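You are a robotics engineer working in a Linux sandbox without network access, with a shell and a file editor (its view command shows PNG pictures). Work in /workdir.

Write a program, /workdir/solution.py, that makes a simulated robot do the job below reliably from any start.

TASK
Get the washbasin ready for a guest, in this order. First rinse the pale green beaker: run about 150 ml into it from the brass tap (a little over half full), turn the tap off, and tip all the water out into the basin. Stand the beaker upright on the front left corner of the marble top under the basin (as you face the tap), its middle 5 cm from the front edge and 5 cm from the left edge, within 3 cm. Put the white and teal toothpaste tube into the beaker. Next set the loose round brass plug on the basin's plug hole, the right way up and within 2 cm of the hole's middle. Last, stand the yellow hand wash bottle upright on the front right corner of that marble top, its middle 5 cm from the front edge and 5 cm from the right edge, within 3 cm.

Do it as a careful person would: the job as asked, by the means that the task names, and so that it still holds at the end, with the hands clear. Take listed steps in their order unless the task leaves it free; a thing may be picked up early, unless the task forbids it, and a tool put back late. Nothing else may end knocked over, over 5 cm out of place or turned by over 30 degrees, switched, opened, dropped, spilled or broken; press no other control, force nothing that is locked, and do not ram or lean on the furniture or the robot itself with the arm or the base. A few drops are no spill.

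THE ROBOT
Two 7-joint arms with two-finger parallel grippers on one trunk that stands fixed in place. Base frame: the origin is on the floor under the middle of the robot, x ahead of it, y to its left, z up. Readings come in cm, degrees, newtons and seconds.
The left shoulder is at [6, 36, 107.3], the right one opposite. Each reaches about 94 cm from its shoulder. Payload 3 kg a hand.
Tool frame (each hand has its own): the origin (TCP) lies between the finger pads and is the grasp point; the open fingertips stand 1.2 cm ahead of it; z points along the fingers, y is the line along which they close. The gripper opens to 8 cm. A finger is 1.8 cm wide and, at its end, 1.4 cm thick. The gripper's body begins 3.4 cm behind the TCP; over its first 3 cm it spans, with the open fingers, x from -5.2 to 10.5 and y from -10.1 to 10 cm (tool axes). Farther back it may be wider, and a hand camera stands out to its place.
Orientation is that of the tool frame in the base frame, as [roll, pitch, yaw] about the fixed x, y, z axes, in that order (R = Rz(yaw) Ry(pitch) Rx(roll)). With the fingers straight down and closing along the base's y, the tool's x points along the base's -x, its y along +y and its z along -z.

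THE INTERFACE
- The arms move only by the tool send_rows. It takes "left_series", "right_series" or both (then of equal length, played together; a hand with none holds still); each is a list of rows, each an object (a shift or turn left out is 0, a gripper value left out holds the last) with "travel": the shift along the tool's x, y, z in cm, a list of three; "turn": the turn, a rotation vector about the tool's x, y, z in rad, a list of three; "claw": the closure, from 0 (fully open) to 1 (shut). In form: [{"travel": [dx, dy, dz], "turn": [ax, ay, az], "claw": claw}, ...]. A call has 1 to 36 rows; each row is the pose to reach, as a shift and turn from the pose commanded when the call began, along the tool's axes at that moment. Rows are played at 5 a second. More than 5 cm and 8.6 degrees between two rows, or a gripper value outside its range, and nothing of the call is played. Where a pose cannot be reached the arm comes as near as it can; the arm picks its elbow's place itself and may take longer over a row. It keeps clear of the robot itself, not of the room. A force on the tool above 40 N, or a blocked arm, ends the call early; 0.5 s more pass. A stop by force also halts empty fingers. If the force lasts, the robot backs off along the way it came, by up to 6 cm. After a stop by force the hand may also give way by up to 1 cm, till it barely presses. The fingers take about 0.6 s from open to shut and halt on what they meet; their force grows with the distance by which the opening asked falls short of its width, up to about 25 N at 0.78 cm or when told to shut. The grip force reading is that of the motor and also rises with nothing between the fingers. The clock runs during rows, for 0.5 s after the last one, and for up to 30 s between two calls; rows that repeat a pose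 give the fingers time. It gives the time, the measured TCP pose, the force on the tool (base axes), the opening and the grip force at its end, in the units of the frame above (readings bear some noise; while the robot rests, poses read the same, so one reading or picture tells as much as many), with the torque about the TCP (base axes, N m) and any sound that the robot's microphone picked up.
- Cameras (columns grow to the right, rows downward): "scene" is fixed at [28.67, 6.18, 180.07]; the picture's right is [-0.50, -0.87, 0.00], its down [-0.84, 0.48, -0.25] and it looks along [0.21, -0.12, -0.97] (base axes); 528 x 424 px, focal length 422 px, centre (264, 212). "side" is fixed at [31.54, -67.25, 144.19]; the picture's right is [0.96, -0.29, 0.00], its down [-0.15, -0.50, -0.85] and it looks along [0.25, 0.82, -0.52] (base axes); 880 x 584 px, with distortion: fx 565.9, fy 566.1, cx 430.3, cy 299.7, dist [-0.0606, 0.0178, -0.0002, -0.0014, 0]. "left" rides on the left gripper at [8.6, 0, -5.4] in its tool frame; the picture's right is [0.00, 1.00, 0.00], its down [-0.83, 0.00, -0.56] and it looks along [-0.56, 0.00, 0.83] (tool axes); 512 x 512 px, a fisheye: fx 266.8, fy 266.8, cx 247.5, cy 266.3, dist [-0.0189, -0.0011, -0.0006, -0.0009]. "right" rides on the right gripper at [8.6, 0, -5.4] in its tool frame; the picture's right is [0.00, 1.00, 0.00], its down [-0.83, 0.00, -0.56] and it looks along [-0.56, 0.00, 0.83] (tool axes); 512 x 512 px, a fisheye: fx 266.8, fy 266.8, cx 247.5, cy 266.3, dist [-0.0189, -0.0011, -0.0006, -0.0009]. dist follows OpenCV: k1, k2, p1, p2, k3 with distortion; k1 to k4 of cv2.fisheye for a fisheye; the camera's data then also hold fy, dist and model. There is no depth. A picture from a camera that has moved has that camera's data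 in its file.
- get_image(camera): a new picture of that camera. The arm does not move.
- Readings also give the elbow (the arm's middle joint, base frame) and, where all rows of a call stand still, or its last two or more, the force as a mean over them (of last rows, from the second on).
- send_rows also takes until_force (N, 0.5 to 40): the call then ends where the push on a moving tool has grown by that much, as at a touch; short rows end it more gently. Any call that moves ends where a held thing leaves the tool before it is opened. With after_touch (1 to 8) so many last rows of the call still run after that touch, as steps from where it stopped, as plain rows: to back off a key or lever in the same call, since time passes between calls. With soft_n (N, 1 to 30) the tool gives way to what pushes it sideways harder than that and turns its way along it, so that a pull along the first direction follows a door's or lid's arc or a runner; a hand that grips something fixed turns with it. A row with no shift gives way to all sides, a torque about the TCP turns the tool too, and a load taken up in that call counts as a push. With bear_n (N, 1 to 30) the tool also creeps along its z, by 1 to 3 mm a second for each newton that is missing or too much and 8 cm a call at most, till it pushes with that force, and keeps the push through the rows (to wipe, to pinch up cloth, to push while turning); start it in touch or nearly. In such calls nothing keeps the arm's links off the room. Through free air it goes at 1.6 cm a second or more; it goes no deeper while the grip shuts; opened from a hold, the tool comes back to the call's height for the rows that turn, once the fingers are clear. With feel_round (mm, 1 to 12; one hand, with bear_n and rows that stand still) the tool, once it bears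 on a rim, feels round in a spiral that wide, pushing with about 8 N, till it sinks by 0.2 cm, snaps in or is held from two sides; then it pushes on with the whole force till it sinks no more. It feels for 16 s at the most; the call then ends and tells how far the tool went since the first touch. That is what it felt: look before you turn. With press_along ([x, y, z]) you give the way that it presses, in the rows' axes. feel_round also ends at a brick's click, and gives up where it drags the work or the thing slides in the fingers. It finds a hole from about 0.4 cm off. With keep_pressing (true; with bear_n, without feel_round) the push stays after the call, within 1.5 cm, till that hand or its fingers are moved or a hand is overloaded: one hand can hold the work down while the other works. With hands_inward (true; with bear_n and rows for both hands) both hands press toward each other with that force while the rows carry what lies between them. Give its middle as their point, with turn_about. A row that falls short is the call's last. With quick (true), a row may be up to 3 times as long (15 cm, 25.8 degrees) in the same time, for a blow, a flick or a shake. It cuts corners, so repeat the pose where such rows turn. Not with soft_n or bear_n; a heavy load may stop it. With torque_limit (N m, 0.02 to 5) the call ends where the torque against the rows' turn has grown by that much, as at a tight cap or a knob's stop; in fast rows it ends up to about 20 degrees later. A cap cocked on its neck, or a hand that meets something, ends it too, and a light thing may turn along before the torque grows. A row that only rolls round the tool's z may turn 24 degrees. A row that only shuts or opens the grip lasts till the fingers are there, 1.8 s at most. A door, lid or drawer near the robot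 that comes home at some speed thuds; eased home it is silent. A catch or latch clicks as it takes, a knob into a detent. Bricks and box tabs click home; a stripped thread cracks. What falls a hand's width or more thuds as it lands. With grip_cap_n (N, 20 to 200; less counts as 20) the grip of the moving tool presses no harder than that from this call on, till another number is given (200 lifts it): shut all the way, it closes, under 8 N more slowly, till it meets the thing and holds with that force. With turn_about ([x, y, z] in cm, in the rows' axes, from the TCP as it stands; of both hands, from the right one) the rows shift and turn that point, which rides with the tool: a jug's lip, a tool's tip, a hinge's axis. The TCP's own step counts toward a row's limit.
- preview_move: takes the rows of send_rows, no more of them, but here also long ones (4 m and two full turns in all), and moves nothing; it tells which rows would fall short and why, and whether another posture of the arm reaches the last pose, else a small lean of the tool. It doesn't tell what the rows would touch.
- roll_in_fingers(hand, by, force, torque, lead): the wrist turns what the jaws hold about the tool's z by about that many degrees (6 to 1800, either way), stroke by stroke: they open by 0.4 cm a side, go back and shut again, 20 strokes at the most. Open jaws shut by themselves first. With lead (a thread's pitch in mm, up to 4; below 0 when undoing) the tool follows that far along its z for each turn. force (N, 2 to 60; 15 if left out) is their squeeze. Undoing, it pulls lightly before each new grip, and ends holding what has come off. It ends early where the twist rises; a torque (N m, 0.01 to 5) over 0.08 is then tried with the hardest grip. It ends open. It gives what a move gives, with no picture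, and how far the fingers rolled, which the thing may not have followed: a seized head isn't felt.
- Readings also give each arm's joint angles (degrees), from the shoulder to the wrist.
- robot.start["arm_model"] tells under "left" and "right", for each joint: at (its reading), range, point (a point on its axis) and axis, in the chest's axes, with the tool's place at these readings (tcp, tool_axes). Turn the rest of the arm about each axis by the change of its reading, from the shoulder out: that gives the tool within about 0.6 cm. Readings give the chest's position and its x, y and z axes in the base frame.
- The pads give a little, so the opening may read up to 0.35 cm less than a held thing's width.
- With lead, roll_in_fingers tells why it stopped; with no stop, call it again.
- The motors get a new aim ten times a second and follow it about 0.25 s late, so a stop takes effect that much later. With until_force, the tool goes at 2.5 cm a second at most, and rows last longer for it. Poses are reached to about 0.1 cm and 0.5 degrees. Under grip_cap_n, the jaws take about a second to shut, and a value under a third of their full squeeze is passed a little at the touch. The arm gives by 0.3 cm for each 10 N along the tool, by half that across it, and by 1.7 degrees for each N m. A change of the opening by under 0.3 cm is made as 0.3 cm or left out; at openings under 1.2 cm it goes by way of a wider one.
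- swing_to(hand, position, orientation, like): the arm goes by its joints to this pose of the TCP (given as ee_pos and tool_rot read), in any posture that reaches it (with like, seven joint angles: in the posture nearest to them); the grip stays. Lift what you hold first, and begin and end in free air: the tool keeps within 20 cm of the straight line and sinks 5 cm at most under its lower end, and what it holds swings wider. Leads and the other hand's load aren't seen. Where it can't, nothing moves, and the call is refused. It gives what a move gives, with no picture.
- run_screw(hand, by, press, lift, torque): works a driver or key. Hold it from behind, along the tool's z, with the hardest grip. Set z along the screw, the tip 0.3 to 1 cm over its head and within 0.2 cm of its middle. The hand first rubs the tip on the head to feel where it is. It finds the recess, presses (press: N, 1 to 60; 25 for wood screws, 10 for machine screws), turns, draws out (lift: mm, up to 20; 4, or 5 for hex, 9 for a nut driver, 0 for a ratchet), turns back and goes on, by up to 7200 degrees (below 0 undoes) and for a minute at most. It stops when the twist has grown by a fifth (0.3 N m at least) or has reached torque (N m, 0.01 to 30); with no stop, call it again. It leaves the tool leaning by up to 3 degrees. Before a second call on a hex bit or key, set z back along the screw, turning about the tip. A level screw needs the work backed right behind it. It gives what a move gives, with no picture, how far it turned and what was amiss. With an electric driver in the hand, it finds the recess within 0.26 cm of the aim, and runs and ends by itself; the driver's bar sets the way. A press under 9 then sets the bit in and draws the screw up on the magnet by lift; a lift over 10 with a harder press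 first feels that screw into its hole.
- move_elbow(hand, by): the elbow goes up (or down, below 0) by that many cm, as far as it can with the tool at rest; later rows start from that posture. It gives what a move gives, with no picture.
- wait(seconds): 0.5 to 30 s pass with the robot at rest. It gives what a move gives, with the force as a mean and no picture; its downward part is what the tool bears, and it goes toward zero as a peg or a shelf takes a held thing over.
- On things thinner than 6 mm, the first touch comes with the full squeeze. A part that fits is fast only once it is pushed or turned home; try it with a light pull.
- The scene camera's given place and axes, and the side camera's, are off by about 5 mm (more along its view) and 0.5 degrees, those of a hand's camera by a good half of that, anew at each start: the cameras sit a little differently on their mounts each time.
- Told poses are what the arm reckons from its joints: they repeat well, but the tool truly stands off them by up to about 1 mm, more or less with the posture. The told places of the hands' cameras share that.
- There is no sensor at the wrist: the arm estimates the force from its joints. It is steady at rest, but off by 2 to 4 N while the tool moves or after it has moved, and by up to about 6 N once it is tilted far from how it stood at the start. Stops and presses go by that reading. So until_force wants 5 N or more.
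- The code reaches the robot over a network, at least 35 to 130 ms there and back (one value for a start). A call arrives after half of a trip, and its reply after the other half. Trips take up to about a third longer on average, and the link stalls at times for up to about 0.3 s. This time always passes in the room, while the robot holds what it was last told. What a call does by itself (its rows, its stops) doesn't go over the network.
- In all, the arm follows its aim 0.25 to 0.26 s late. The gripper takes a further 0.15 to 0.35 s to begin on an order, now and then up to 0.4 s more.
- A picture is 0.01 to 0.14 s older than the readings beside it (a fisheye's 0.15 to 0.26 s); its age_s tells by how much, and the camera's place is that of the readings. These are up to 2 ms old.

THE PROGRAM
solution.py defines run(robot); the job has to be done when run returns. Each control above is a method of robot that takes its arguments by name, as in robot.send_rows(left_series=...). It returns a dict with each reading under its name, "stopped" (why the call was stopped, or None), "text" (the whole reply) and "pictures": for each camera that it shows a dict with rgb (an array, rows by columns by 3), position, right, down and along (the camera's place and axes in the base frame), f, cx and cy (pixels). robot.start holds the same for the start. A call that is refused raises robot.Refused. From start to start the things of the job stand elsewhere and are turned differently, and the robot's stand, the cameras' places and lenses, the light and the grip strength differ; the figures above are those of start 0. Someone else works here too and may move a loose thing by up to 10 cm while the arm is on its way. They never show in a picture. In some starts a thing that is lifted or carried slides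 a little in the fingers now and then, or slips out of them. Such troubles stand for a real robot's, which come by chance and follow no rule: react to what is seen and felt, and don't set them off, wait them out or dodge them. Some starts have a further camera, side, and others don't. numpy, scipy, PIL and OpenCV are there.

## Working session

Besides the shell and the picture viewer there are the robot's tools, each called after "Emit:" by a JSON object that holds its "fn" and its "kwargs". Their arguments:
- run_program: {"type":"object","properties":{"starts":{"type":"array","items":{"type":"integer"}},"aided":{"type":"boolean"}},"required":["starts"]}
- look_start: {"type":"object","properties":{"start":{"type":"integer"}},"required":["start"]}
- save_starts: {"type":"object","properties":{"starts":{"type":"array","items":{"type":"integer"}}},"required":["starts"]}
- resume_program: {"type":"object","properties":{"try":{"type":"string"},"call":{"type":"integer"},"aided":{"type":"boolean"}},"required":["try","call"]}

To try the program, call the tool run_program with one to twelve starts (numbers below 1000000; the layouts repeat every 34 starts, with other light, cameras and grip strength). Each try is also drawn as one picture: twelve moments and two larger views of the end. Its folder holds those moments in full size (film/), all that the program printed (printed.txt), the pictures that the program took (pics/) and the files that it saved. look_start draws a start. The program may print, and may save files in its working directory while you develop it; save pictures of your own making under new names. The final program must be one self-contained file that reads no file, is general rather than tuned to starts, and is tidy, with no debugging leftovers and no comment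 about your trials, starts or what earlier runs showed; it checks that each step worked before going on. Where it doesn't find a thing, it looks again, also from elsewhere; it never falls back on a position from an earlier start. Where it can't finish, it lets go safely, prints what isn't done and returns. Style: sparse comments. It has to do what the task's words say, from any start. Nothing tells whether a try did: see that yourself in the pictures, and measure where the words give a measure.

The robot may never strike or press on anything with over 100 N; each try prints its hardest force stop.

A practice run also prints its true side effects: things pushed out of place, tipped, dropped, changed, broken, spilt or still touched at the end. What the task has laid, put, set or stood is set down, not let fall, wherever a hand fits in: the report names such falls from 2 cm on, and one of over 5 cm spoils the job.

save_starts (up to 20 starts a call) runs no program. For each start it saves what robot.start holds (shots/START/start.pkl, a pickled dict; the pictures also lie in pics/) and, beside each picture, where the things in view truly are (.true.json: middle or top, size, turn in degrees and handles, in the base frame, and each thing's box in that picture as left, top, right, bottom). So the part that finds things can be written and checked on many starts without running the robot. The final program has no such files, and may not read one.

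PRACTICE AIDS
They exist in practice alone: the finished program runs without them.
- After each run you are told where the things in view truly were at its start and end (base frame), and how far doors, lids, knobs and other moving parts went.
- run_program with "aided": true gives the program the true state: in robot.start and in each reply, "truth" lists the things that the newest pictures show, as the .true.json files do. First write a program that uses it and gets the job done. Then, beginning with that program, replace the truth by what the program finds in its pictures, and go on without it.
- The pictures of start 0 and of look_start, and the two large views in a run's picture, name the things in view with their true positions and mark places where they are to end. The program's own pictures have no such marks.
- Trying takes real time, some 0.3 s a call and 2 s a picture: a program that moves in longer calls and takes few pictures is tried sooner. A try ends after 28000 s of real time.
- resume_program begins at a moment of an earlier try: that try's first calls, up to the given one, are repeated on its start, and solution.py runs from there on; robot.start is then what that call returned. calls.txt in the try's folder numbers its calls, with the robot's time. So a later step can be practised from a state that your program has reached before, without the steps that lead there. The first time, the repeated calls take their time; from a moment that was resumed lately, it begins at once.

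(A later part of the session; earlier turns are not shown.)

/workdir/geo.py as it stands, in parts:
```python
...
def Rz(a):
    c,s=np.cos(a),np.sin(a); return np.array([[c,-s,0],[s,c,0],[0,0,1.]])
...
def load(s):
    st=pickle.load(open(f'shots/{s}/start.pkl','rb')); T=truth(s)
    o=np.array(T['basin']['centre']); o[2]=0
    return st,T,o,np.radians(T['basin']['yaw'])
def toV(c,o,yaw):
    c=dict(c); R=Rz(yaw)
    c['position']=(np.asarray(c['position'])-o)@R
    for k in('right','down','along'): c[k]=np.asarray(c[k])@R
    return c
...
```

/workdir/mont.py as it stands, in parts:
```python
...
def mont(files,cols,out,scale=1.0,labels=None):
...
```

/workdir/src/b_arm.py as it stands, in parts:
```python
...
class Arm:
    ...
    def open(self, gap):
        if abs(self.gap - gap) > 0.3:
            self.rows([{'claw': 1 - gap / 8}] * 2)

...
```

```bash
cd /workdir; cat mock.py geo.py mont.py tab.py dbg.py t4.py; ls runs; cat shots/0/pics/*scene.true.json | head -80
```

```text
# kinematic mock of the robot to check planning offline
import sys,os,importlib.util,io,contextlib,time
os.environ['OMP_NUM_THREADS']='1'; os.environ['OPENBLAS_NUM_THREADS']='1'
from geo import load
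import numpy as np
from scipy.spatial.transform import Rotation as Rot
os.system('./build.sh aided /tmp/mock_solution_%d.py'%os.getpid())
spec=importlib.util.spec_from_file_location('S','/tmp/mock_solution_%d.py'%os.getpid()); S=importlib.util.module_from_spec(spec); sys.modules['S']=S; spec.loader.exec_module(S)
S.time=type('T',(),dict(sleep=staticmethod(lambda t:None)))
class Mock:
    mock=True
    class Refused(Exception): pass
    def __init__(s,n,edit=None):
        st,T,o,y=load(n); s.T=T; s.o=o; s.Rv=S.rot(S.Z,y)
        for k,v in (edit or {}).items():
            t=T[S.TRUE_NAME[k]]; t['centre']=list(o+s.Rv@np.array([v[0],v[1],t['centre'][2]]))
            if len(v)>2: t['yaw']=v[2]+np.degrees(y)
        st['truth']=list(T.values()); s.start=st; s.t=0; s.w=0
        s.K={h:S.Kinematics(st['arm_model'][h],np.array(st['chest position'])) for h in('left','right')}
        s.q={h:np.radians(st[h+'_joint angles']) for h in s.K}; s.gap={h:8. for h in s.K}; s.held={}
        s.th={n:S.Thing(n,np.array(T[f]['centre'][:2]+[76.6]),S.rotd(S.Z,T[f]['yaw'])) for n,f in S.TRUE_NAME.items() if n!='lever'}
    def reply(s):
        s.t+=1; r=dict(stopped=None,text='',time_s=s.t)
        for h,k in s.K.items():
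            p,R=k.pose(s.q[h]); r.update({h+'_ee_pos':p.tolist(),h+'_tool_rot':Rot.from_matrix(R).as_euler('xyz',degrees=True).tolist(),h+'_joint angles':np.degrees(s.q[h]).tolist(),h+'_finger_gap':s.gap[h],h+'_gripper_force':0,h+'_contact_force':[0,0,0],h+'_mean force':[0,0,-s.w]})
            if h in s.held: s.th[s.held[h].name]=s.held[h].carried_to(p,R)
        return r
    def wait(s,seconds):
        p=(s.K['left'].pose(s.q['left'])[0]-s.o)@s.Rv
        if s.gap['left']==1.15 and p[0]<15: s.w+=0.13
        return s.reply()
    def swing_to(s,hand,position,orientation,like): s.q[hand]=np.radians(like); return s.reply()
    def get_image(s,camera):
        r=s.reply(); r['pictures']={camera:None}
        r['truth']=[dict(name=S.TRUE_NAME[n],centre=t.at(t.height/2).tolist(),foot_top_z=[t.p[2]],yaw=S.bearing(t.R[:,0])) for n,t in s.th.items()]; return r
    def send_rows(s,**k):
        h='left' if 'left_series' in k else 'right'; rows=k[h+'_series']; K=s.K[h]; p,R=K.pose(s.q[h])
        assert len(rows)<=36
        tv=np.array([[0,0,0]]+[r.get('travel',[0,0,0]) for r in rows],float); tn=np.array([[0,0,0]]+[r.get('turn',[0,0,0]) for r in rows],float)
        assert np.linalg.norm(np.diff(tv,axis=0),axis=1).max()<5 and np.degrees(np.linalg.norm(np.diff(tn,axis=0),axis=1)).max()<8.6
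        Q,ok=K.trace(s.q[h][None],(p+tv@R.T)[None],(R@Rot.from_rotvec(tn).as_matrix())[None]); s.q[h]=Q[0,-1]
        if K.slack(Q).min()<0: print('LIMIT')
        c=rows[-1].get('claw')
        if c is not None:
            s.gap[h]=8*(1-c); s.held.pop(h,None)
            if c==1:
                s.gap[h]=1.15
                for n,t in s.th.items():
                    if t.distance(p)<1 and (n!='beaker' or p[2]<t.p[2]+9): s.held[h]=t.seen_from(p,R); s.gap[h]=np.mean(S.HELD_GAP[n])
        return s.reply()
def trial(n,edit=None,verbose=False):
    buf=io.StringIO(); t=time.time(); err=''
    with contextlib.redirect_stdout(sys.stdout if verbose else buf):
        try: S.run(Mock(n,edit))
        except S.Trouble as e: err='TROUBLE '+str(e)
    L=buf.getvalue().split('\n')
    pl=[l.split() for l in L if l.startswith('  plan')]
    print(n,edit or '','%.0fs'%(time.time()-t),'calls',sum(l.startswith('#') for l in L),' '.join(p[1][0]+(p[3] if p[1]!='failed' else '') for p in pl),err,[l for l in L if 'LIMIT' in l or 'not done' in l.lower()] or '',flush=True)
if __name__=='__main__':
    v='-v' in sys.argv
    for a in sys.argv[1:]:
        if a!='-v': trial(int(a),verbose=v)
import numpy as np, pickle, json, glob, cv2
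from scipy.spatial.transform import Rotation as Rot
from scipy.optimize import least_squares
from tab import truth
def Rz(a):
    c,s=np.cos(a),np.sin(a); return np.array([[c,-s,0],[s,c,0],[0,0,1.]])
def project(c,P):
    P=np.asarray(P,float)
    R=np.array([c['right'],c['down'],c['along']])
    q=(P-np.asarray(c['position']))@R.T
    x,y,z=q[...,0],q[...,1],q[...,2]
    m=c.get('model')
    if m=='fisheye':
        r=np.hypot(x,y)+1e-9; t=np.arctan2(r,z); k=c['dist']; t2=t*t
        d=t*(1+t2*(k[0]+t2*(k[1]+t2*(k[2]+t2*k[3]))))
        a,b=x/r*d,y/r*d
    else:
        a,b=x/z,y/z
        if m:
            k1,k2,p1,p2,k3=c['dist']; r2=a*a+b*b; g=1+r2*(k1+r2*(k2+r2*k3))
            a,b=a*g+2*p1*a*b+p2*(r2+2*a*a), b*g+p1*(r2+2*b*b)+2*p2*a*b
    return np.stack([c['cx']+c['f']*a,c['cy']+c.get('fy',c['f'])*b],-1)
def ray(c,uv):
    uv=np.asarray(uv,float)
    a=(uv[...,0]-c['cx'])/c['f']; b=(uv[...,1]-c['cy'])/c.get('fy',c['f'])
    m=c.get('model')
    if m=='fisheye':
        d=np.hypot(a,b)+1e-9; t=d.copy(); k=c['dist']
        for _ in range(8):
            t2=t*t; t=d/(1+t2*(k[0]+t2*(k[1]+t2*(k[2]+t2*k[3]))))
        v=np.stack([a/d*np.sin(t),b/d*np.sin(t),np.cos(t)],-1)
    else:
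        if m:
            k1,k2,p1,p2,k3=c['dist']; a0,b0=a,b
            for _ in range(10):
                r2=a*a+b*b; g=1+r2*(k1+r2*(k2+r2*k3))
                a,b=(a0-2*p1*a*b-p2*(r2+2*a*a))/g,(b0-p1*(r2+2*b*b)-2*p2*a*b)/g
        v=np.stack([a,b,np.ones_like(a)],-1); v/=np.linalg.norm(v,axis=-1,keepdims=True)
    return v@np.array([c['right'],c['down'],c['along']])
def load(s):
    st=pickle.load(open(f'shots/{s}/start.pkl','rb')); T=truth(s)
    o=np.array(T['basin']['centre']); o[2]=0
    return st,T,o,np.radians(T['basin']['yaw'])
def toV(c,o,yaw):
    c=dict(c); R=Rz(yaw)
    c['position']=(np.asarray(c['position'])-o)@R
    for k in('right','down','along'): c[k]=np.asarray(c[k])@R
    return c
def look_at(c,P,fov_cm,n=400,up=(0,0,1)):
    "virtual pinhole crop centred on P"
    p=np.asarray(c['position']); a=np.asarray(P)-p; D=np.linalg.norm(a); a=a/D
    r=np.cross(a,up); r/=np.linalg.norm(r); d=np.cross(a,r)
    v=dict(position=p,right=r,down=d,along=a,f=n*D/fov_cm,cx=n/2,cy=n/2)
    uu,vv=np.meshgrid(np.arange(n),np.arange(n))
    m=project(c,p+ray(v,np.stack([uu,vv],-1))*50).astype(np.float32)
    v['rgb']=cv2.remap(np.ascontiguousarray(c['rgb']),m[...,0],m[...,1],cv2.INTER_CUBIC)
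    return v
def tri(obs):
    A=np.zeros((3,3)); b=np.zeros(3)
    for c,uv in obs:
        d=ray(c,uv); M=np.eye(3)-np.outer(d,d); A+=M; b+=M@np.asarray(c['position'])
    P=np.linalg.solve(A,b)
    return P,[np.round(project(c,P)-uv,1) for c,uv in obs]
def draw(img,c,P,col=(255,0,0),r=1):
    for u in np.atleast_2d(project(c,P)):
        if np.all(np.abs(u)<5000): cv2.circle(img,(int(u[0]*16),int(u[1]*16)),int(r*16),col,-1,cv2.LINE_AA,4)
def line(img,c,P,col=(255,0,0),closed=False):
    u=project(c,P); cv2.polylines(img,[np.round(np.clip(u,-5000,5000)*16).astype(np.int32)],closed,col,1,cv2.LINE_AA,4)
import sys,cv2,numpy as np
def mont(files,cols,out,scale=1.0,labels=None):
    ims=[cv2.imread(f) if isinstance(f,str) else f for f in files]
    ims=[cv2.resize(i,None,fx=scale,fy=scale,interpolation=cv2.INTER_AREA if scale<1 else cv2.INTER_CUBIC) for i in ims]
    h=max(i.shape[0] for i in ims); w=max(i.shape[1] for i in ims)
    rows=(len(ims)+cols-1)//cols
    M=np.zeros((rows*h,cols*w,3),np.uint8)
    for k,i in enumerate(ims):
        r,c=divmod(k,cols); M[r*h:r*h+i.shape[0],c*w:c*w+i.shape[1]]=i
        if labels: cv2.putText(M,str(labels[k]),(c*w+4,r*h+16),0,0.55,(0,255,255),2)
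    cv2.imwrite(out,M)
if __name__=='__main__':
    out=sys.argv[1]; cols=int(sys.argv[2]); sc=float(sys.argv[3]); fs=sys.argv[4:]
    mont(fs,cols,out,sc,[f.split('/')[-1][:-4] for f in fs])
import json,glob,pickle,os,sys
import numpy as np
def truth(s):
    T={}
    for f in glob.glob(f'shots/{s}/pics/*.true.json'):
        for t in json.load(open(f))['things']:
            T.setdefault(t['name'],t)
    return T
if __name__=='__main__':
  S=sorted(int(x) for x in os.listdir('shots'))
  for s in S:
    T=truth(s); st=pickle.load(open(f'shots/{s}/start.pkl','rb'))
    print(s,list(st['pictures']), st['left_ee_pos'],st['right_ee_pos'], st['chest position'], st['pictures']['scene']['position'], st['pictures']['scene']['rgb'].shape)
    for n,t in T.items():
        print('    ',n,t.get('centre',t.get('top')),t.get('size'),t.get('yaw'),t.get('tilt'),t.get('axis',''),t.get('pivot',''),t.get('now',''))
from mock import *
def explain(arm,plan):
    q=plan.first; pose=plan.paths[0].poses[0] if np.abs(q-arm.q).max()>1e-6 else arm.pose
    print('total %.1f'%plan.cost)
    for path in plan.paths:
        P,R=path.samples(pose); pose=path.poses[-1]
        Q,ok=arm.kin.trace(q[None],arm.world.to_base(P)[None],(arm.world.axes@R)[None]); Q=Q[0]; q=Q[-1]
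        hand,r=arm.hand(P,R,path.gap); t=(path.target,path.load and path.load.name)
        sl=np.degrees(np.minimum(Q-arm.kin.limits[:,0],arm.kin.limits[:,1]-Q)).min(0)
        print('  head %4.0f tilt %3.0f own %.1f pc %.1f around %.1f top %.1f | slack %.0f(j%d) q4 %.0f link %.1f robot %.1f elbow %.0f cc %.1f'%(S.bearing(S.pointing(R[-1])),np.degrees(np.arccos(-R[-1][2,2])),path.cost,arm.path_cost(path,P,R),(arm.world.distance(hand,*t,top=False)-r).min(),(S.top_distance(hand)-r).min(),sl.min(),sl.argmin()+1,np.degrees(Q[:,3].min()),arm.link_margin(Q).min(),arm.robot_margin(Q).min(),arm.kin.links(Q)[0][:,3:5,2].mean(-1).min()-107.3,arm.course_cost(Q[None])[0]),np.degrees(q).round().astype(int))
def setup(n,edit=None):
    with contextlib.redirect_stdout(io.StringIO()):
        j=S.Job(Mock(n,edit)); j.eyes.locate(); j.park(j.left); j.park(j.right)
    return j
S.Arm.plan=S._plan0
from dbg import *
for n in map(int,sys.argv[1:]):
    j=setup(n,{'beaker':(-15.3,16.7)}); w=j.world
    stages=[S.under_tap,S.tipping,S.over_basin(S.BEAKER_GOAL),S.letting_go]
    out=[]
    for g in ((90,4.0,0),(82,4.0,0),(82,5.5,0),(72,7.3,0),(50,7.6,0)):
        try: out.append('%.1f'%j.right.plan([S.grasps(w.things['beaker'],[g])]+stages,anywhere=True).cost)
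        except S.Trouble: out.append('-')
    goal=S.BEAKER_GOAL+[0,0,0.5]; w.things['beaker'].p[:]=S.BEAKER_GOAL
    for g in ((82,10.5,0),(72,10.5,0),(12,13.6,0)):
        try: out.append('T%.1f'%j.right.plan([S.grasps(w.things['tube'],[g]),S.over_basin(goal,'beaker'),S.letting_go],anywhere=True).cost)
        except S.Trouble: out.append('T-')
    print(n,w.origin[:2],out,[(np.degrees(a.q).round().astype(int)[[0,1,3]].tolist(),a.margin(a.q).round(1).item()) for a in (j.left,j.right)],flush=True)
003_start0
004_start0
005_start0
006_start1
006_start12
006_start16
006_start18
006_start2
006_start23
006_start24
006_start26
006_start3
006_start33
006_start4
006_start5
007_start18
008_start18
009_start1
009_start12
009_start18
009_start2
009_start23
009_start24
009_start3
009_start30
009_start33
009_start4
010_start24
011_start18
012_start18
{"time_s": 0.0, "things": [{"name": "rinsing beaker", "centre": [47.5, 13.0, 81.0], "size": [7.2, 7.0, 8.8], "yaw": -178.0, "tilt": 0, "foot_top_z": [76.6, 85.4], "box": [180, 243, 214, 277]}, {"name": "basin", "centre": [65.4, -0.6, 83.9], "size": [35.6, 35.6, 14.6], "yaw": 0.0, "tilt": 0, "foot_top_z": [76.6, 91.2], "box": [131, 87, 288, 241]}, {"name": "vanity top", "centre": [64.6, -1.1, 76.0], "size": [40.8, 46.7, 1.2], "yaw": 0.0, "tilt": 0, "foot_top_z": [75.4, 76.6], "box": [105, 84, 338, 294]}, {"name": "toothpaste tube", "centre": [49.0, -20.0, 84.8], "size": [5.6, 3.6, 16.5], "yaw": 0.0, "tilt": 0, "foot_top_z": [76.6, 93.1], "box": [307, 163, 329, 202]}, {"name": "basin plug", "centre": [59.0, -21.0, 78.1], "size": [5.4, 5.4, 3.0], "yaw": 0.0, "tilt": 0, "foot_top_z": [76.6, 79.6], "box": [288, 150, 308, 170]}, {"name": "plug hole", "top": [65.4, -0.6, 78.7], "size": [2.4, 2.4], "yaw": 0.0}, {"name": "hand wash bottle", "centre":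 [78.6, -19.1, 85.0], "size": [4.8, 4.8, 16.8], "yaw": -84.0, "tilt": 0, "foot_top_z": [76.6, 93.4], "box": [244, 72, 263, 104]}, {"name": "temperature knob", "centre": [82.0, 7.3, 112.2], "handles": [[81.4, 7.3, 112.2]], "moves": "turns", "axis": [1.0, 0.0, 0.0], "pivot": [82.0, 7.3, 112.2], "now": 0.0, "shut_open": [-45.0, 45.0], "box": [100, 42, 129, 74]}, {"name": "tap lever", "centre": [81.0, 7.3, 107.1], "handles": [[81.0, 7.3, 105.0]], "moves": "turns", "axis": [0.0, 1.0, 0.0], "pivot": [81.0, 7.3, 111.4], "now": 0.0, "shut_open": [0.0, 48.0], "box": [120, 71, 135, 91]}, {"name": "bottle cap", "centre": [78.6, -19.1, 93.0], "size": [2.5, 2.4, 1.4], "yaw": -84.0, "tilt": 0, "foot_top_z": [92.3, 93.7], "box": [248, 64, 258, 77]}]}
```

View /workdir/start0/pics/000_side.png

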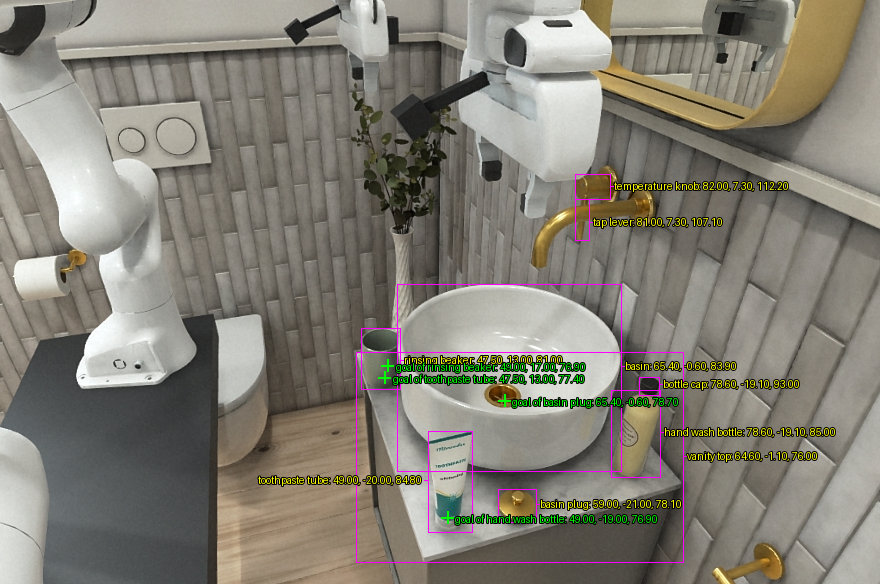

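View /workdir/shots/0/pics/000_scene.png

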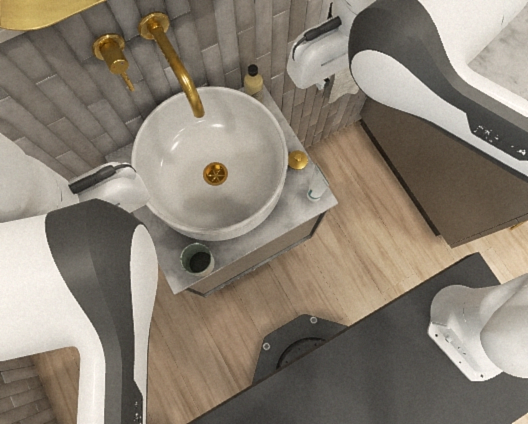

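```bash
cd /workdir; cat > t5.py <<'E'
from geo import *
for s in range(34):
    st,T,o,y=load(s); R=Rz(y); out=[]
    for n in ('rinsing beaker','toothpaste tube','basin plug','hand wash bottle'):
        if n in T:
            p=(np.array(T[n]['centre'])-o)@R; out.append('%6.1f %6.1f%s'%(p[0],p[1],' %4.0f'%((T[n]['yaw']-np.degrees(y)+90)%180-90) if 'tube' in n else ''))
        else: out.append('      -      ')
    c=toV(st['pictures']['scene'],o,y); sd=toV(st['pictures']['side'],o,y) if 'side' in st['pictures'] else None
    print(s,o[:2],round(np.degrees(y)),' | '.join(out),'sc',c['position'].round().astype(int),round(c['f']),c['rgb'].shape[1], 'sd', sd['position'].round().astype(int) if sd else None)
E
python3 t5.py
```

```text
0 [65.4 -0.6] 0  -17.9   13.6 |  -16.4  -19.4    0 |   -6.4  -20.4 |   13.2  -18.5 sc [-37   7 180] 422 528 sd [-34 -67 144]
1 [60.4  4.4] 0  -10.9   18.8 |  -16.4  -19.4    0 |   -6.4  -20.4 |   13.2  -18.5 sc [-35  -4 186] 364 528 sd [-69  82 165]
2 [53.7 10.5] 45  -13.6   19.2 |  -16.3  -19.4    0 |   -6.4  -20.4 |   13.2  -18.6 sc [  1 -21 182] 454 528 sd [-74 -60 177]
3 [60.4 -5.6] 0  -13.0   17.8 |  -16.4  -19.4    0 |   -6.4  -20.4 |   13.3  -20.9 sc [-34  17 221] 582 528 sd [-41 -92 167]
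4 [65.4  4.4] 0  -10.9   18.8 |  -16.4  -19.4    0 |   -0.7  -19.5 |    9.0  -20.1 sc [-39   8 183] 422 528 sd [  2 -57 164]
5 [55.4 -0.6] 0  -16.7   18.0 |  -16.4  -19.4    0 |   -6.4  -20.4 |   13.2  -18.5 sc [-44  17 180] 451 528 sd [  6 -43 169]
6 [53.7 10.5] 45  -13.7   18.4 |  -16.4  -19.5    0 |   -6.4  -20.4 |   13.2  -18.6 sc [-20   8 186] 357 528 sd [ -76 -101  200]
7 [65.4 -0.6] 0   -7.5   20.0 |  -16.4  -19.4    0 |   -8.3  -20.5 |    6.9  -21.2 sc [ -7   9 187] 537 528 sd [-43 -67 144]
8 [60.4  4.4] 0  -10.9   18.8 |  -16.4  -19.4    0 |   -6.4  -20.4 |   13.2  -18.5 sc [-54  -3 216] 566 528 sd [-34 -69 150]
9 [55.4 -0.6] 0  -12.5   19.0 |  -16.4  -19.4    0 |   -6.4  -20.4 |   14.5  -21.1 sc [-30  14 184] 411 528 sd [ -48 -110  211]
10 [55.4 -0.6] 0  -13.8   20.1 |  -16.4  -19.4    0 |   -0.4  -20.2 |   15.3  -19.4 sc [-31   6 185] 474 528 sd [-33 -98 160]
11 [60.4  4.4] 0  -10.9   18.8 |  -16.4  -19.4    0 |   -3.3  -20.5 |    6.3  -21.3 sc [-16   5 188] 368 528 sd [  7 -51 168]
12 [65.4 -0.6] 0   -9.3   18.8 |  -16.4  -19.4    0 |   -5.2  -21.9 |   17.2  -21.2 sc [-32  12 185] 494 528 sd [-49 -56 151]
13 [65.4 -0.6] 0   -8.1   20.0 |  -16.4  -19.4    0 |   -6.4  -20.4 |    9.2  -19.3 sc [-26   6 187] 440 528 sd [-48  63 148]
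14 [53.7 10.5] 45  -10.9   18.8 |  -16.3  -19.4    0 |   -9.2  -18.1 |   12.1  -19.0 sc [ -5  12 185] 462 528 sd [-74 -66 169]
15 [60.4  4.4] 0  -17.9   15.5 |  -16.4  -19.4    0 |   -6.4  -20.4 |   17.0  -20.2 sc [  0 -21 184] 474 528 sd [-24 -70 146]
16 [60.8 24.6] 45  -10.9   18.8 |  -16.4  -19.4    0 |   -6.4  -20.4 |   12.0  -18.6 sc [ -6   7 186] 376 528 sd [ -29 -107  215]
17 [60.4  4.4] 0  -18.2   16.9 |  -16.4  -19.4    0 |   -6.4  -20.4 |    3.4  -20.7 sc [-34   8 186] 385 528 sd [ -17 -120  212]
18 [70.4  4.4] 0  -10.9   18.8 |  -16.4  -19.4    0 |  -18.8  -12.7 |    8.8  -21.4 sc [-26  10 187] 445 528 sd [ -66 -118  194]
19 [60.4  4.4] 0  -14.7   18.1 |  -16.4  -19.4    0 |   -6.4  -20.4 |    6.3  -20.7 sc [-43   7 182] 394 528 sd [-41 -95 230]
20 [55.4 -0.6] 0  -17.3   17.7 |  -16.4  -19.4    0 |   -9.0  -18.2 |   13.2  -18.5 sc [-41  10 181] 432 528 sd [-13 -88 177]
21 [60.4  4.4] 0  -10.9   18.8 |  -16.4  -19.4    0 |   -6.4  -20.4 |    6.8  -19.2 sc [-29   6 186] 426 528 sd [-67 -85 166]
22 [60.4  4.4] 0  -17.9   18.7 |  -16.4  -19.4    0 |   -6.4  -20.4 |    9.5  -20.9 sc [-23   4 188] 331 528 sd [ -49 -100  223]
23 [60.4 -5.6] 0  -14.3   18.0 |  -16.4  -19.4    0 |   -5.4  -21.7 |   16.9  -18.5 sc [-24   6 184] 384 528 sd [-22 -62 155]
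24 [60.4  4.4] 0   -6.9   19.7 |  -17.1  -19.5   22 |   -6.4  -20.4 |   10.5  -20.5 sc [-46  -5 182] 366 528 sd [ -4  64 157]
25 [53.7 10.5] 45  -11.0   18.7 |  -16.4  -19.5    0 |   -6.4  -20.4 |    6.5  -19.5 sc [-37  16 182] 404 528 sd [-34 -88 170]
26 [53.7 10.5] 45  -18.2   19.0 |  -15.8  -20.1   87 |   -6.4  -20.4 |    8.1  -19.4 sc [-25   3 190] 470 528 sd [-82 -94 213]
27 [70.4  4.4] 0  -17.7   16.3 |  -16.4  -19.4    0 |   -6.4  -20.4 |    3.2  -20.1 sc [-10   5 189] 486 528 sd [-25 -69 156]
28 [60.8 17.5] 45  -14.4   19.8 |  -16.4  -19.4    0 |   -4.6  -19.9 |    4.0  -20.4 sc [-15  10 186] 322 528 sd [  2 -46 167]
29 [55.4  4.4] 0  -15.4   19.0 |  -16.4  -19.4    0 |   -6.4  -20.4 |   10.6  -20.6 sc [-20   2 188] 339 528 sd [-24 -67 153]
30 [60.8 24.6] 45  -10.9   18.8 |  -16.4  -19.4    0 |   -6.4  -20.4 |   13.2  -18.5 sc [ -8  -8 185] 415 528 sd [-46 -47 159]
31 [70.4  4.4] 0  -10.9   18.8 |  -16.4  -19.4    0 |  -18.8  -11.8 |   12.9  -20.6 sc [-13  34 182] 495 528 sd [-25 -62 161]
32 [70.4  4.4] 0  -15.6   17.7 |  -16.4  -19.4    0 |   -8.2  -19.5 |    7.8  -20.2 sc [-40   7 183] 388 528 sd [ -2 -54 169]
33 [53.7 17.5] 45   -8.8   19.9 |  -16.3  -19.4    0 |   -3.5  -20.5 |   13.3  -18.5 sc [-16  -7 185] 460 528 sd [-53 -73 181]
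```

```bash
cd /workdir; python3 - <<'E'
from mont import mont
mont([f'shots/{s}/pics/000_scene.png' for s in range(0,20)],5,'v/a.png',0.6,list(range(20)))
E
```

```text
(no output)
```

View /workdir/v/a.png

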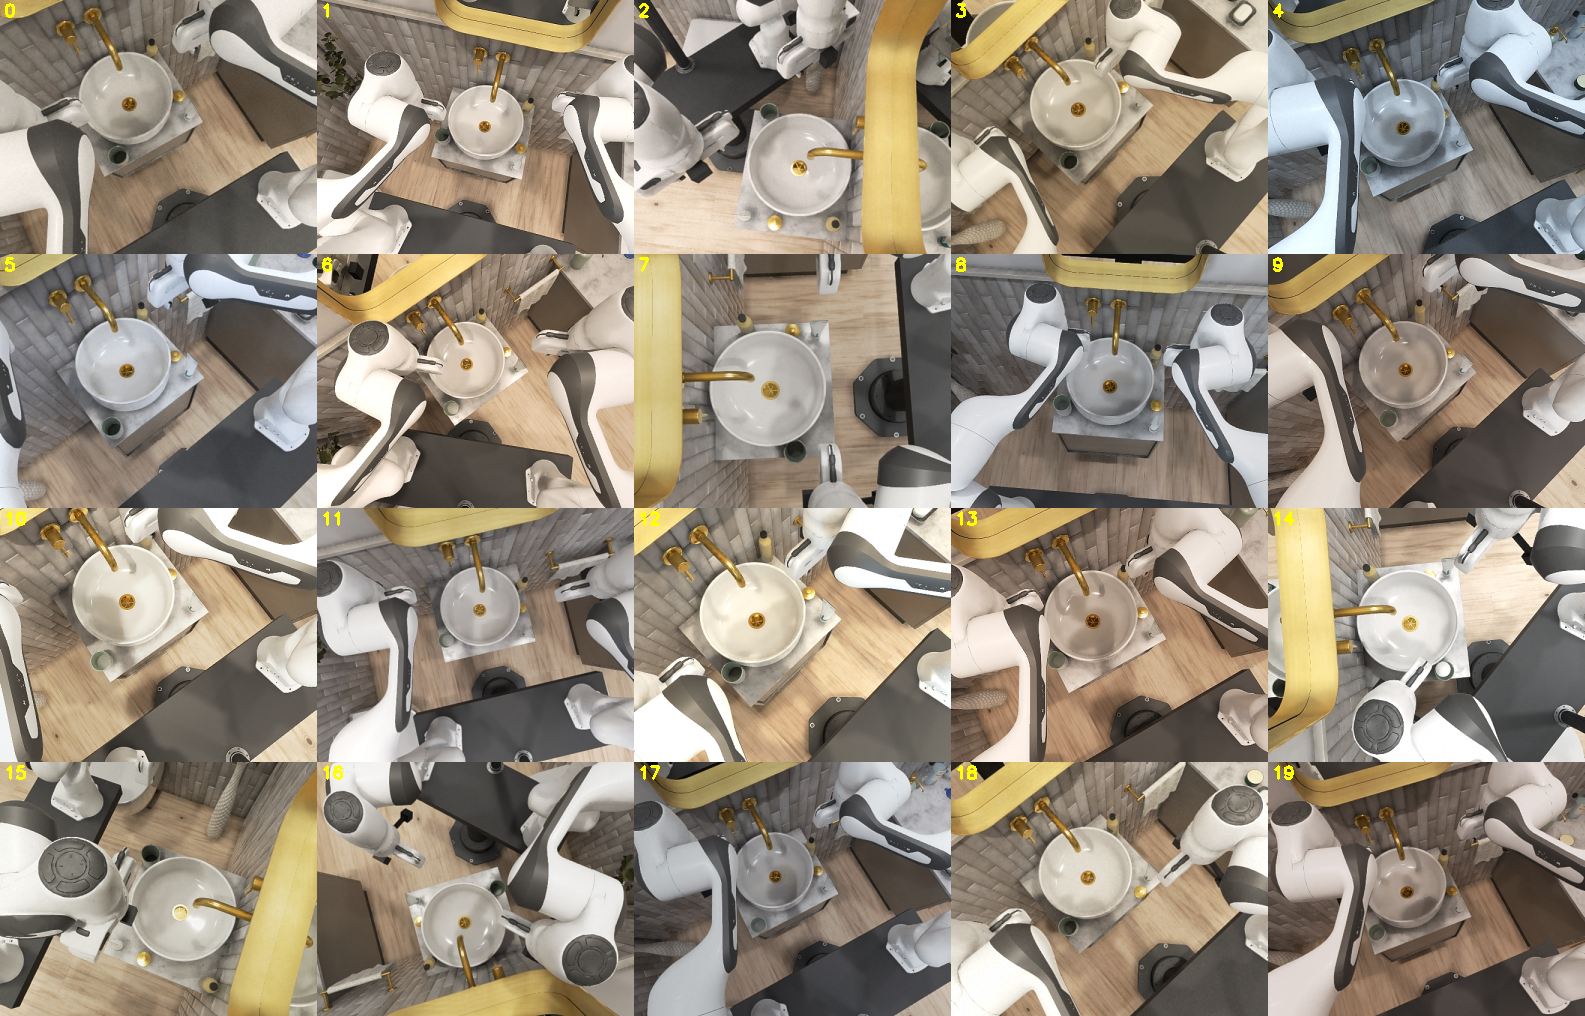

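```bash
cd /workdir; python3 - <<'E'
import pickle,cv2,numpy as np
from mont import mont
ims=[];lab=[]
L,P=pickle.load(open('runs/009_start1/xlog.pkl','rb'))
for n,c,p,t,r,ch in P:
    if c in('left','right'):
        ims.append(np.ascontiguousarray(p['rgb'][:360,:,::-1])); lab.append(f'{n} {c} {ch[1:2]}')
print(len(ims), P[3][2].keys())
mont(ims[:20],4,'v/a.png',0.9,lab)
E
```

```text
24 dict_keys(['position', 'right', 'down', 'along', 'f', 'cx', 'cy', 'fy', 'dist', 'model', 'age_s', 'rgb'])
```

View /workdir/v/a.png

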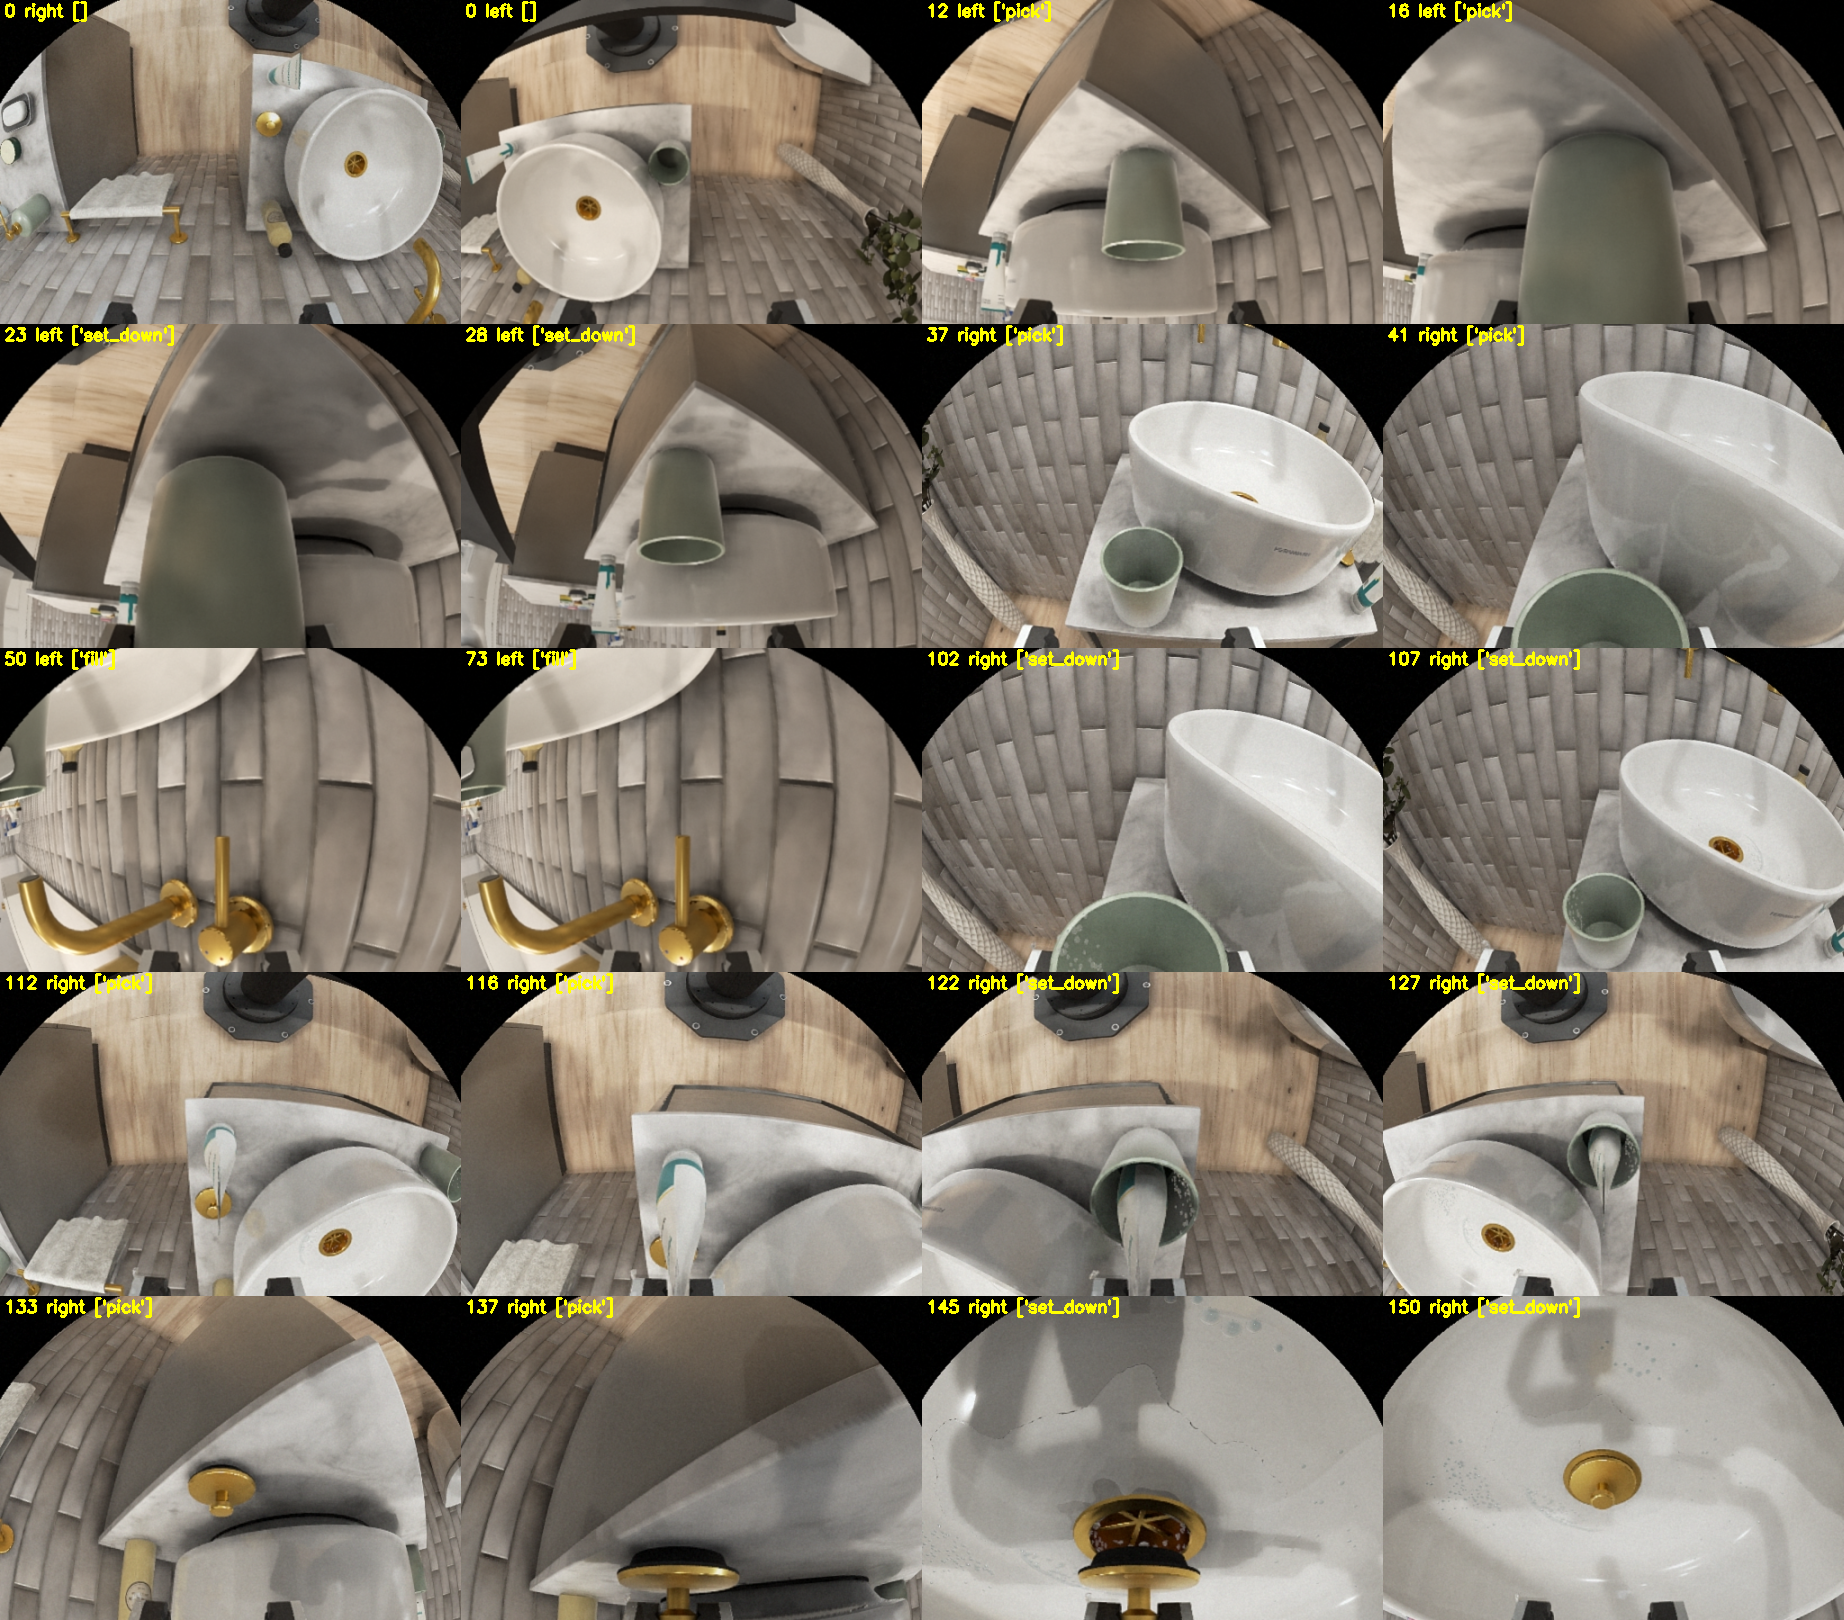

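```bash
cd /workdir; python3 - <<'E'
import pickle,numpy as np
L,P=pickle.load(open('runs/009_start24/xlog.pkl','rb'))
for c,k,q,r in L[-3:]:
    print(c,{a:(b if not isinstance(b,list) else len(b)) for a,b in k.items()}); print(r['text']); print(list(r))
print(P[-1][3])
E
sed -n 1,60p runs/009_start23/log.txt | cut -c1-220 | tail -30
```

```text
get_image {'camera': 'right'}
taken
['stopped', 'text', 'taken']
send_rows {'right_series': 3}
time_s: 77.3
left_ee_pos: [20.9, 61.82, 126.36]
left_tool_rot: [-179.9, -0.2, -120.0]
left_contact_force: [-0.4, -0.4, 0.8]
left_wrist_torque: [-0.09, -0.01, -0.09]
left_finger_gap: 8.01
left_gripper_force: 0.1
left_joint angles: [-61.2, -44.8, 0.7, 129.8, 0.6, 95.2, -0.7]
left_elbow: [-1.82, 21.51, 135.5]
right_ee_pos: [42.63, 18.61, 85.4]
right_tool_rot: [180.0, -72.0, 5.6]
right_contact_force: [1.9, 2.7, 0.1]
right_wrist_torque: [-0.28, 0.38, -0.03]
right_finger_gap: 7.07
right_gripper_force: 26.0
right_joint angles: [50.6, 38.3, 18.9, 113.2, -111.5, 69.1, -33.9]
right_elbow: [20.22, -14.4, 127.29]
right joints allow a turn about the tool's z of: [180.0, -170.0]
chest position: [-0.01, 0.01, 107.3]
chest axes: [[1.0, 0.0, 0.0], [0.0, 1.0, 0.0], [0.0, 0.0, 1.0]]
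['stopped', 'text', 'time_s', 'left_ee_pos', 'left_tool_rot', 'left_contact_force', 'left_wrist_torque', 'left_finger_gap', 'left_gripper_force', 'left_joint angles', 'left_elbow', 'right_ee_pos', 'right_tool_rot', 'right_contact_force', 'right_wrist_torque', 'right_finger_gap', 'right_gripper_force', 'right_joint angles', 'right_elbow', "right joints allow a turn about the tool's z of", 'chest position', 'chest axes']
send_rows {'right_series': 12}
time_s: 79.3
left_ee_pos: [20.9, 61.82, 126.36]
left_tool_rot: [-179.9, -0.2, -120.0]
left_contact_force: [-0.5, -0.3, 0.5]
left_wrist_torque: [-0.09, -0.01, -0.09]
left_finger_gap: 8.01
left_gripper_force: 0.0
left_joint angles: [-61.2, -44.8, 0.7, 129.8, 0.6, 95.2, -0.7]
left_elbow: [-1.82, 21.51, 135.5]
right_ee_pos: [42.54, 18.62, 94.8]
right_tool_rot: [-180.0, -72.0, 5.8]
right_contact_force: [1.6, 2.1, 0.4]
right_wrist_torque: [-0.29, 0.34, -0.11]
right_finger_gap: 3.74
right_gripper_force: 0.1
right_joint angles: [48.7, 26.2, 20.7, 117.1, -105.8, 65.4, -41.5]
right_elbow: [17.6, -18.39, 132.19]
right joints allow a turn about the tool's z of: [160.0, -160.0]
chest position: [-0.01, 0.01, 107.3]
chest axes: [[1.0, 0.0, 0.0], [0.0, 1.0, 0.0], [0.0, 0.0, 1.0]]
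stopped in row 8 (right hand): the held thing left the tool; the commanded pose is now the measured one
['stopped', 'text', 'time_s', 'left_ee_pos', 'left_tool_rot', 'left_contact_force', 'left_wrist_torque', 'left_finger_gap', 'left_gripper_force', 'left_joint angles', 'left_elbow', 'right_ee_pos', 'right_tool_rot', 'right_contact_force', 'right_wrist_torque', 'right_finger_gap', 'right_gripper_force', 'right_joint angles', 'right_elbow', "right joints allow a turn about the tool's z of", 'chest position', 'chest axes', 'stopped in row 8 (right hand)']
[{'name': 'rinsing beaker', 'centre': [880.1, 795.6, -5999.8], 'size': [7.2, 7.0, 8.8], 'yaw': -177.0, 'tilt': 87, 'foot_top_z': [-6004.9, -5994.7]}, {'name': 'basin', 'centre': [60.4, 4.4, 83.9], 'size': [35.6, 35.6, 14.6], 'yaw': 0.0, 'tilt': 0, 'foot_top_z': [76.6, 91.2]}, {'name': 'vanity top', 'centre': [59.6, 3.9, 76.0], 'size': [40.8, 46.7, 1.2], 'yaw': 0.0, 'tilt': 0, 'foot_top_z': [75.4, 76.6]}, {'name': 'toothpaste tube', 'centre': [43.3, -15.1, 84.8], 'size': [5.6, 3.6, 16.5], 'yaw': -158.0, 'tilt': 0, 'foot_top_z': [76.6, 93.1]}, {'name': 'basin plug', 'centre': [54.0, -16.0, 78.1], 'size': [5.4, 5.4, 3.0], 'yaw': 0.0, 'tilt': 0, 'foot_top_z': [76.6, 79.6]}, {'name': 'plug hole', 'top': [60.4, 4.4, 78.7], 'size': [2.4, 2.4], 'yaw': 0.0}, {'name': 'hand wash bottle', 'centre': [70.9, -16.1, 85.0], 'size': [4.8, 4.8, 16.8], 'yaw': 85.0, 'tilt': 0, 'foot_top_z': [76.6, 93.4]}, {'name': 'tap lever', 'centre': [76.0, 12.3, 107.1], 'handles': [[76.0, 12.3, 105.0]], 'moves': 'turns', 'axis': [0.0, 1.0, 0.0], 'pivot': [76.0, 12.3, 111.4], 'now': 0.0, 'shut_open': [0.0, 48.0]}, {'name': 'temperature knob', 'centre': [77.0, 12.3, 112.2], 'handles': [[76.4, 12.3, 112.2]], 'moves': 'turns', 'axis': [1.0, 0.0, 0.0], 'pivot':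 [77.0, 12.3, 112.2], 'now': 0.0, 'shut_open': [-45.0, 45.0]}, {'name': 'bottle cap', 'centre': [70.9, -16.1, 93.0], 'size': [2.5, 2.4, 1.4], 'yaw': 85.0, 'tilt': 0, 'foot_top_z': [92.3, 93.7]}]
   true lever [ 15.6   7.9 107.1] None 0.0
#28 58.8 fill<rinse l [ 13.3   9.7 105.5] q [  70   33  -51  105  147   32 -129] F [-0.7, 2.9, -0.2] gap 3.55 0.1    
#29 60.8 fill<rinse l [ 15.6   7.9 104.8] q [  68   38  -49   98  147   31 -125] F [-1.6, 2.0, 0.8] gap 3.55 0.2    
#30 63.0 shut<fill<rinse l [ 15.6   7.9 104.7] q [  68   39  -49   98  148   31 -126] F [-1.0, 2.1, -0.1] gap 1.14 20.0    
#31 64.5 fill<rinse l [ 14.5   7.8 104.8] q [  65   35  -44   98  128   25 -107] F [5.6, 0.2, -0.1] gap 1.14 19.6    
#40 76.7 fill<rinse l [ 15.6   7.9 104.8] q [  68   39  -50   99  154   34 -132] F [-14.5, 4.2, 1.4] gap 1.16 20.7    
FILLED 13.017806153167498 154.91189322269327 [227.32 240.57 252.8  268.09 281.35 294.6  310.91 326.2 ] [391.4373088685015, 389.39857288481136, 388.37920489296636]
#44 81.1 fill<rinse l [ 15.7   8.  104.7] q [  68   39  -49   98  150   32 -128] F [-5.6, 3.0, -0.6] gap 1.14 19.8    
#45 82.7 open<fill<rinse l [ 15.7   8.  104.7] q [  68   39  -49   98  150   32 -128] F [-1.8, 2.5, -0.5] gap 3.54 0.1    
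#46 84.3 fill<rinse l [ 13.3   9.5 105.5] q [  70   33  -51  104  148   31 -130] F [-2.1, 2.7, -0.2] gap 3.54 0.0    
#47 86.7 fill<rinse l [  7.   14.2 107.5] q [  78   16  -56  120  146   31 -140] F [-1.0, 2.8, -1.1] gap 3.54 0.0    
   true lever [ 15.6   8.  107.1] None 0.0
#49 88.3 hop<travel<park l [ -3.2   1.4 122.8] q [  79   -4  -47  120  118   44 -113] F [-0.3, 2.8, -1.3] gap 3.54 0.1 dq 1.5   
#50 89.8 hop<travel<park l [-20.6  -1.2 138.8] q [ 74 -23 -32 121  89  59 -84] F [-0.3, 2.2, -2.0] gap 3.54 0.0 dq 3.5   
#51 91.4 hop<travel<park l [-38.8   6.8 147.2] q [ 76 -43 -22 122  60  72 -57] F [0.4, 1.5, -1.2] gap 3.54 0.1 dq 1.4   
#52 92.9 hop<travel<park l [-48.9  15.7 143. ] q [ 74 -59 -11 126  31  84 -29] F [0.3, 0.6, -0.8] gap 3.54 0.1 dq 1.5   
#53 94.4 hop<travel<park l [-50.2  25.9 138.8] q [ 76 -75   0 130   0  95   1] F [-0.7, 0.8, 0.1] gap 3.54 0.0 dq 1.0   
  plan right cost 1.76 t 1.9 [(174, 72, 0.2), (174, 72, 0.0), (174, 72, 0.0)]
#54 99.0 rinse r [-7.3 -2.5 96.8] q [  10    6   31  142 -119   55  -32] F [1.4, -2.3, -3.8] gap 7.08 33.4    
#55 101.6 rinse r [-7.4 -2.7 98.8] q [ 11   4  32 138 -97  53 -74] F [1.4, -1.3, -4.2] gap 7.08 33.2    
#56 104.8 rinse r [ -7.1  -2.  100.3] q [  13    7   33  132  -83   66 -106] F [1.4, -2.1, -2.4] gap 7.08 33.1    
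pour (105.65, 256.8807339449541) (106.65, 249.74515800203875)
#59 109.9 rinse r [ -6.7  -1.1 101.2] q [  17   13   34  125  -79   78 -127] F [0.9, -2.6, -1.5] gap 7.07 33.1    
pour (110.75, 177.37003058103974) (111.85, 172.27319062181445)
#62 114.9 rinse r [ -6.1  -0.  101.8] q [  21   20   33  117  -79   92 -144] F [-0.1, -1.3, -1.9] gap 7.06 32.9    
pour (115.75, 190.62181447502547) (116.75, 190.62181447502547)
#65 120.0 rinse r [ -5.5   1.4 101.8] q [  27   29   31  109  -82  106 -165] F [0.4, -1.5, -2.2] gap 7.06 32.8    
pour (120.85, 205.91233435270132) (121.95, 203.8735983690112)
#69 126.8 rinse r [ -6.1  -0.  101.8] q [  22   20   32  117  -79   92 -145] F [0.5, -2.5, -2.2] gap 7.06 32.9    
#70 128.8 rinse r [ -6.6  -1.2 101.2] q [  18   13   33  125  -78   78 -127] F [-0.2, -2.3, -2.8] gap 7.06 32.8    
```

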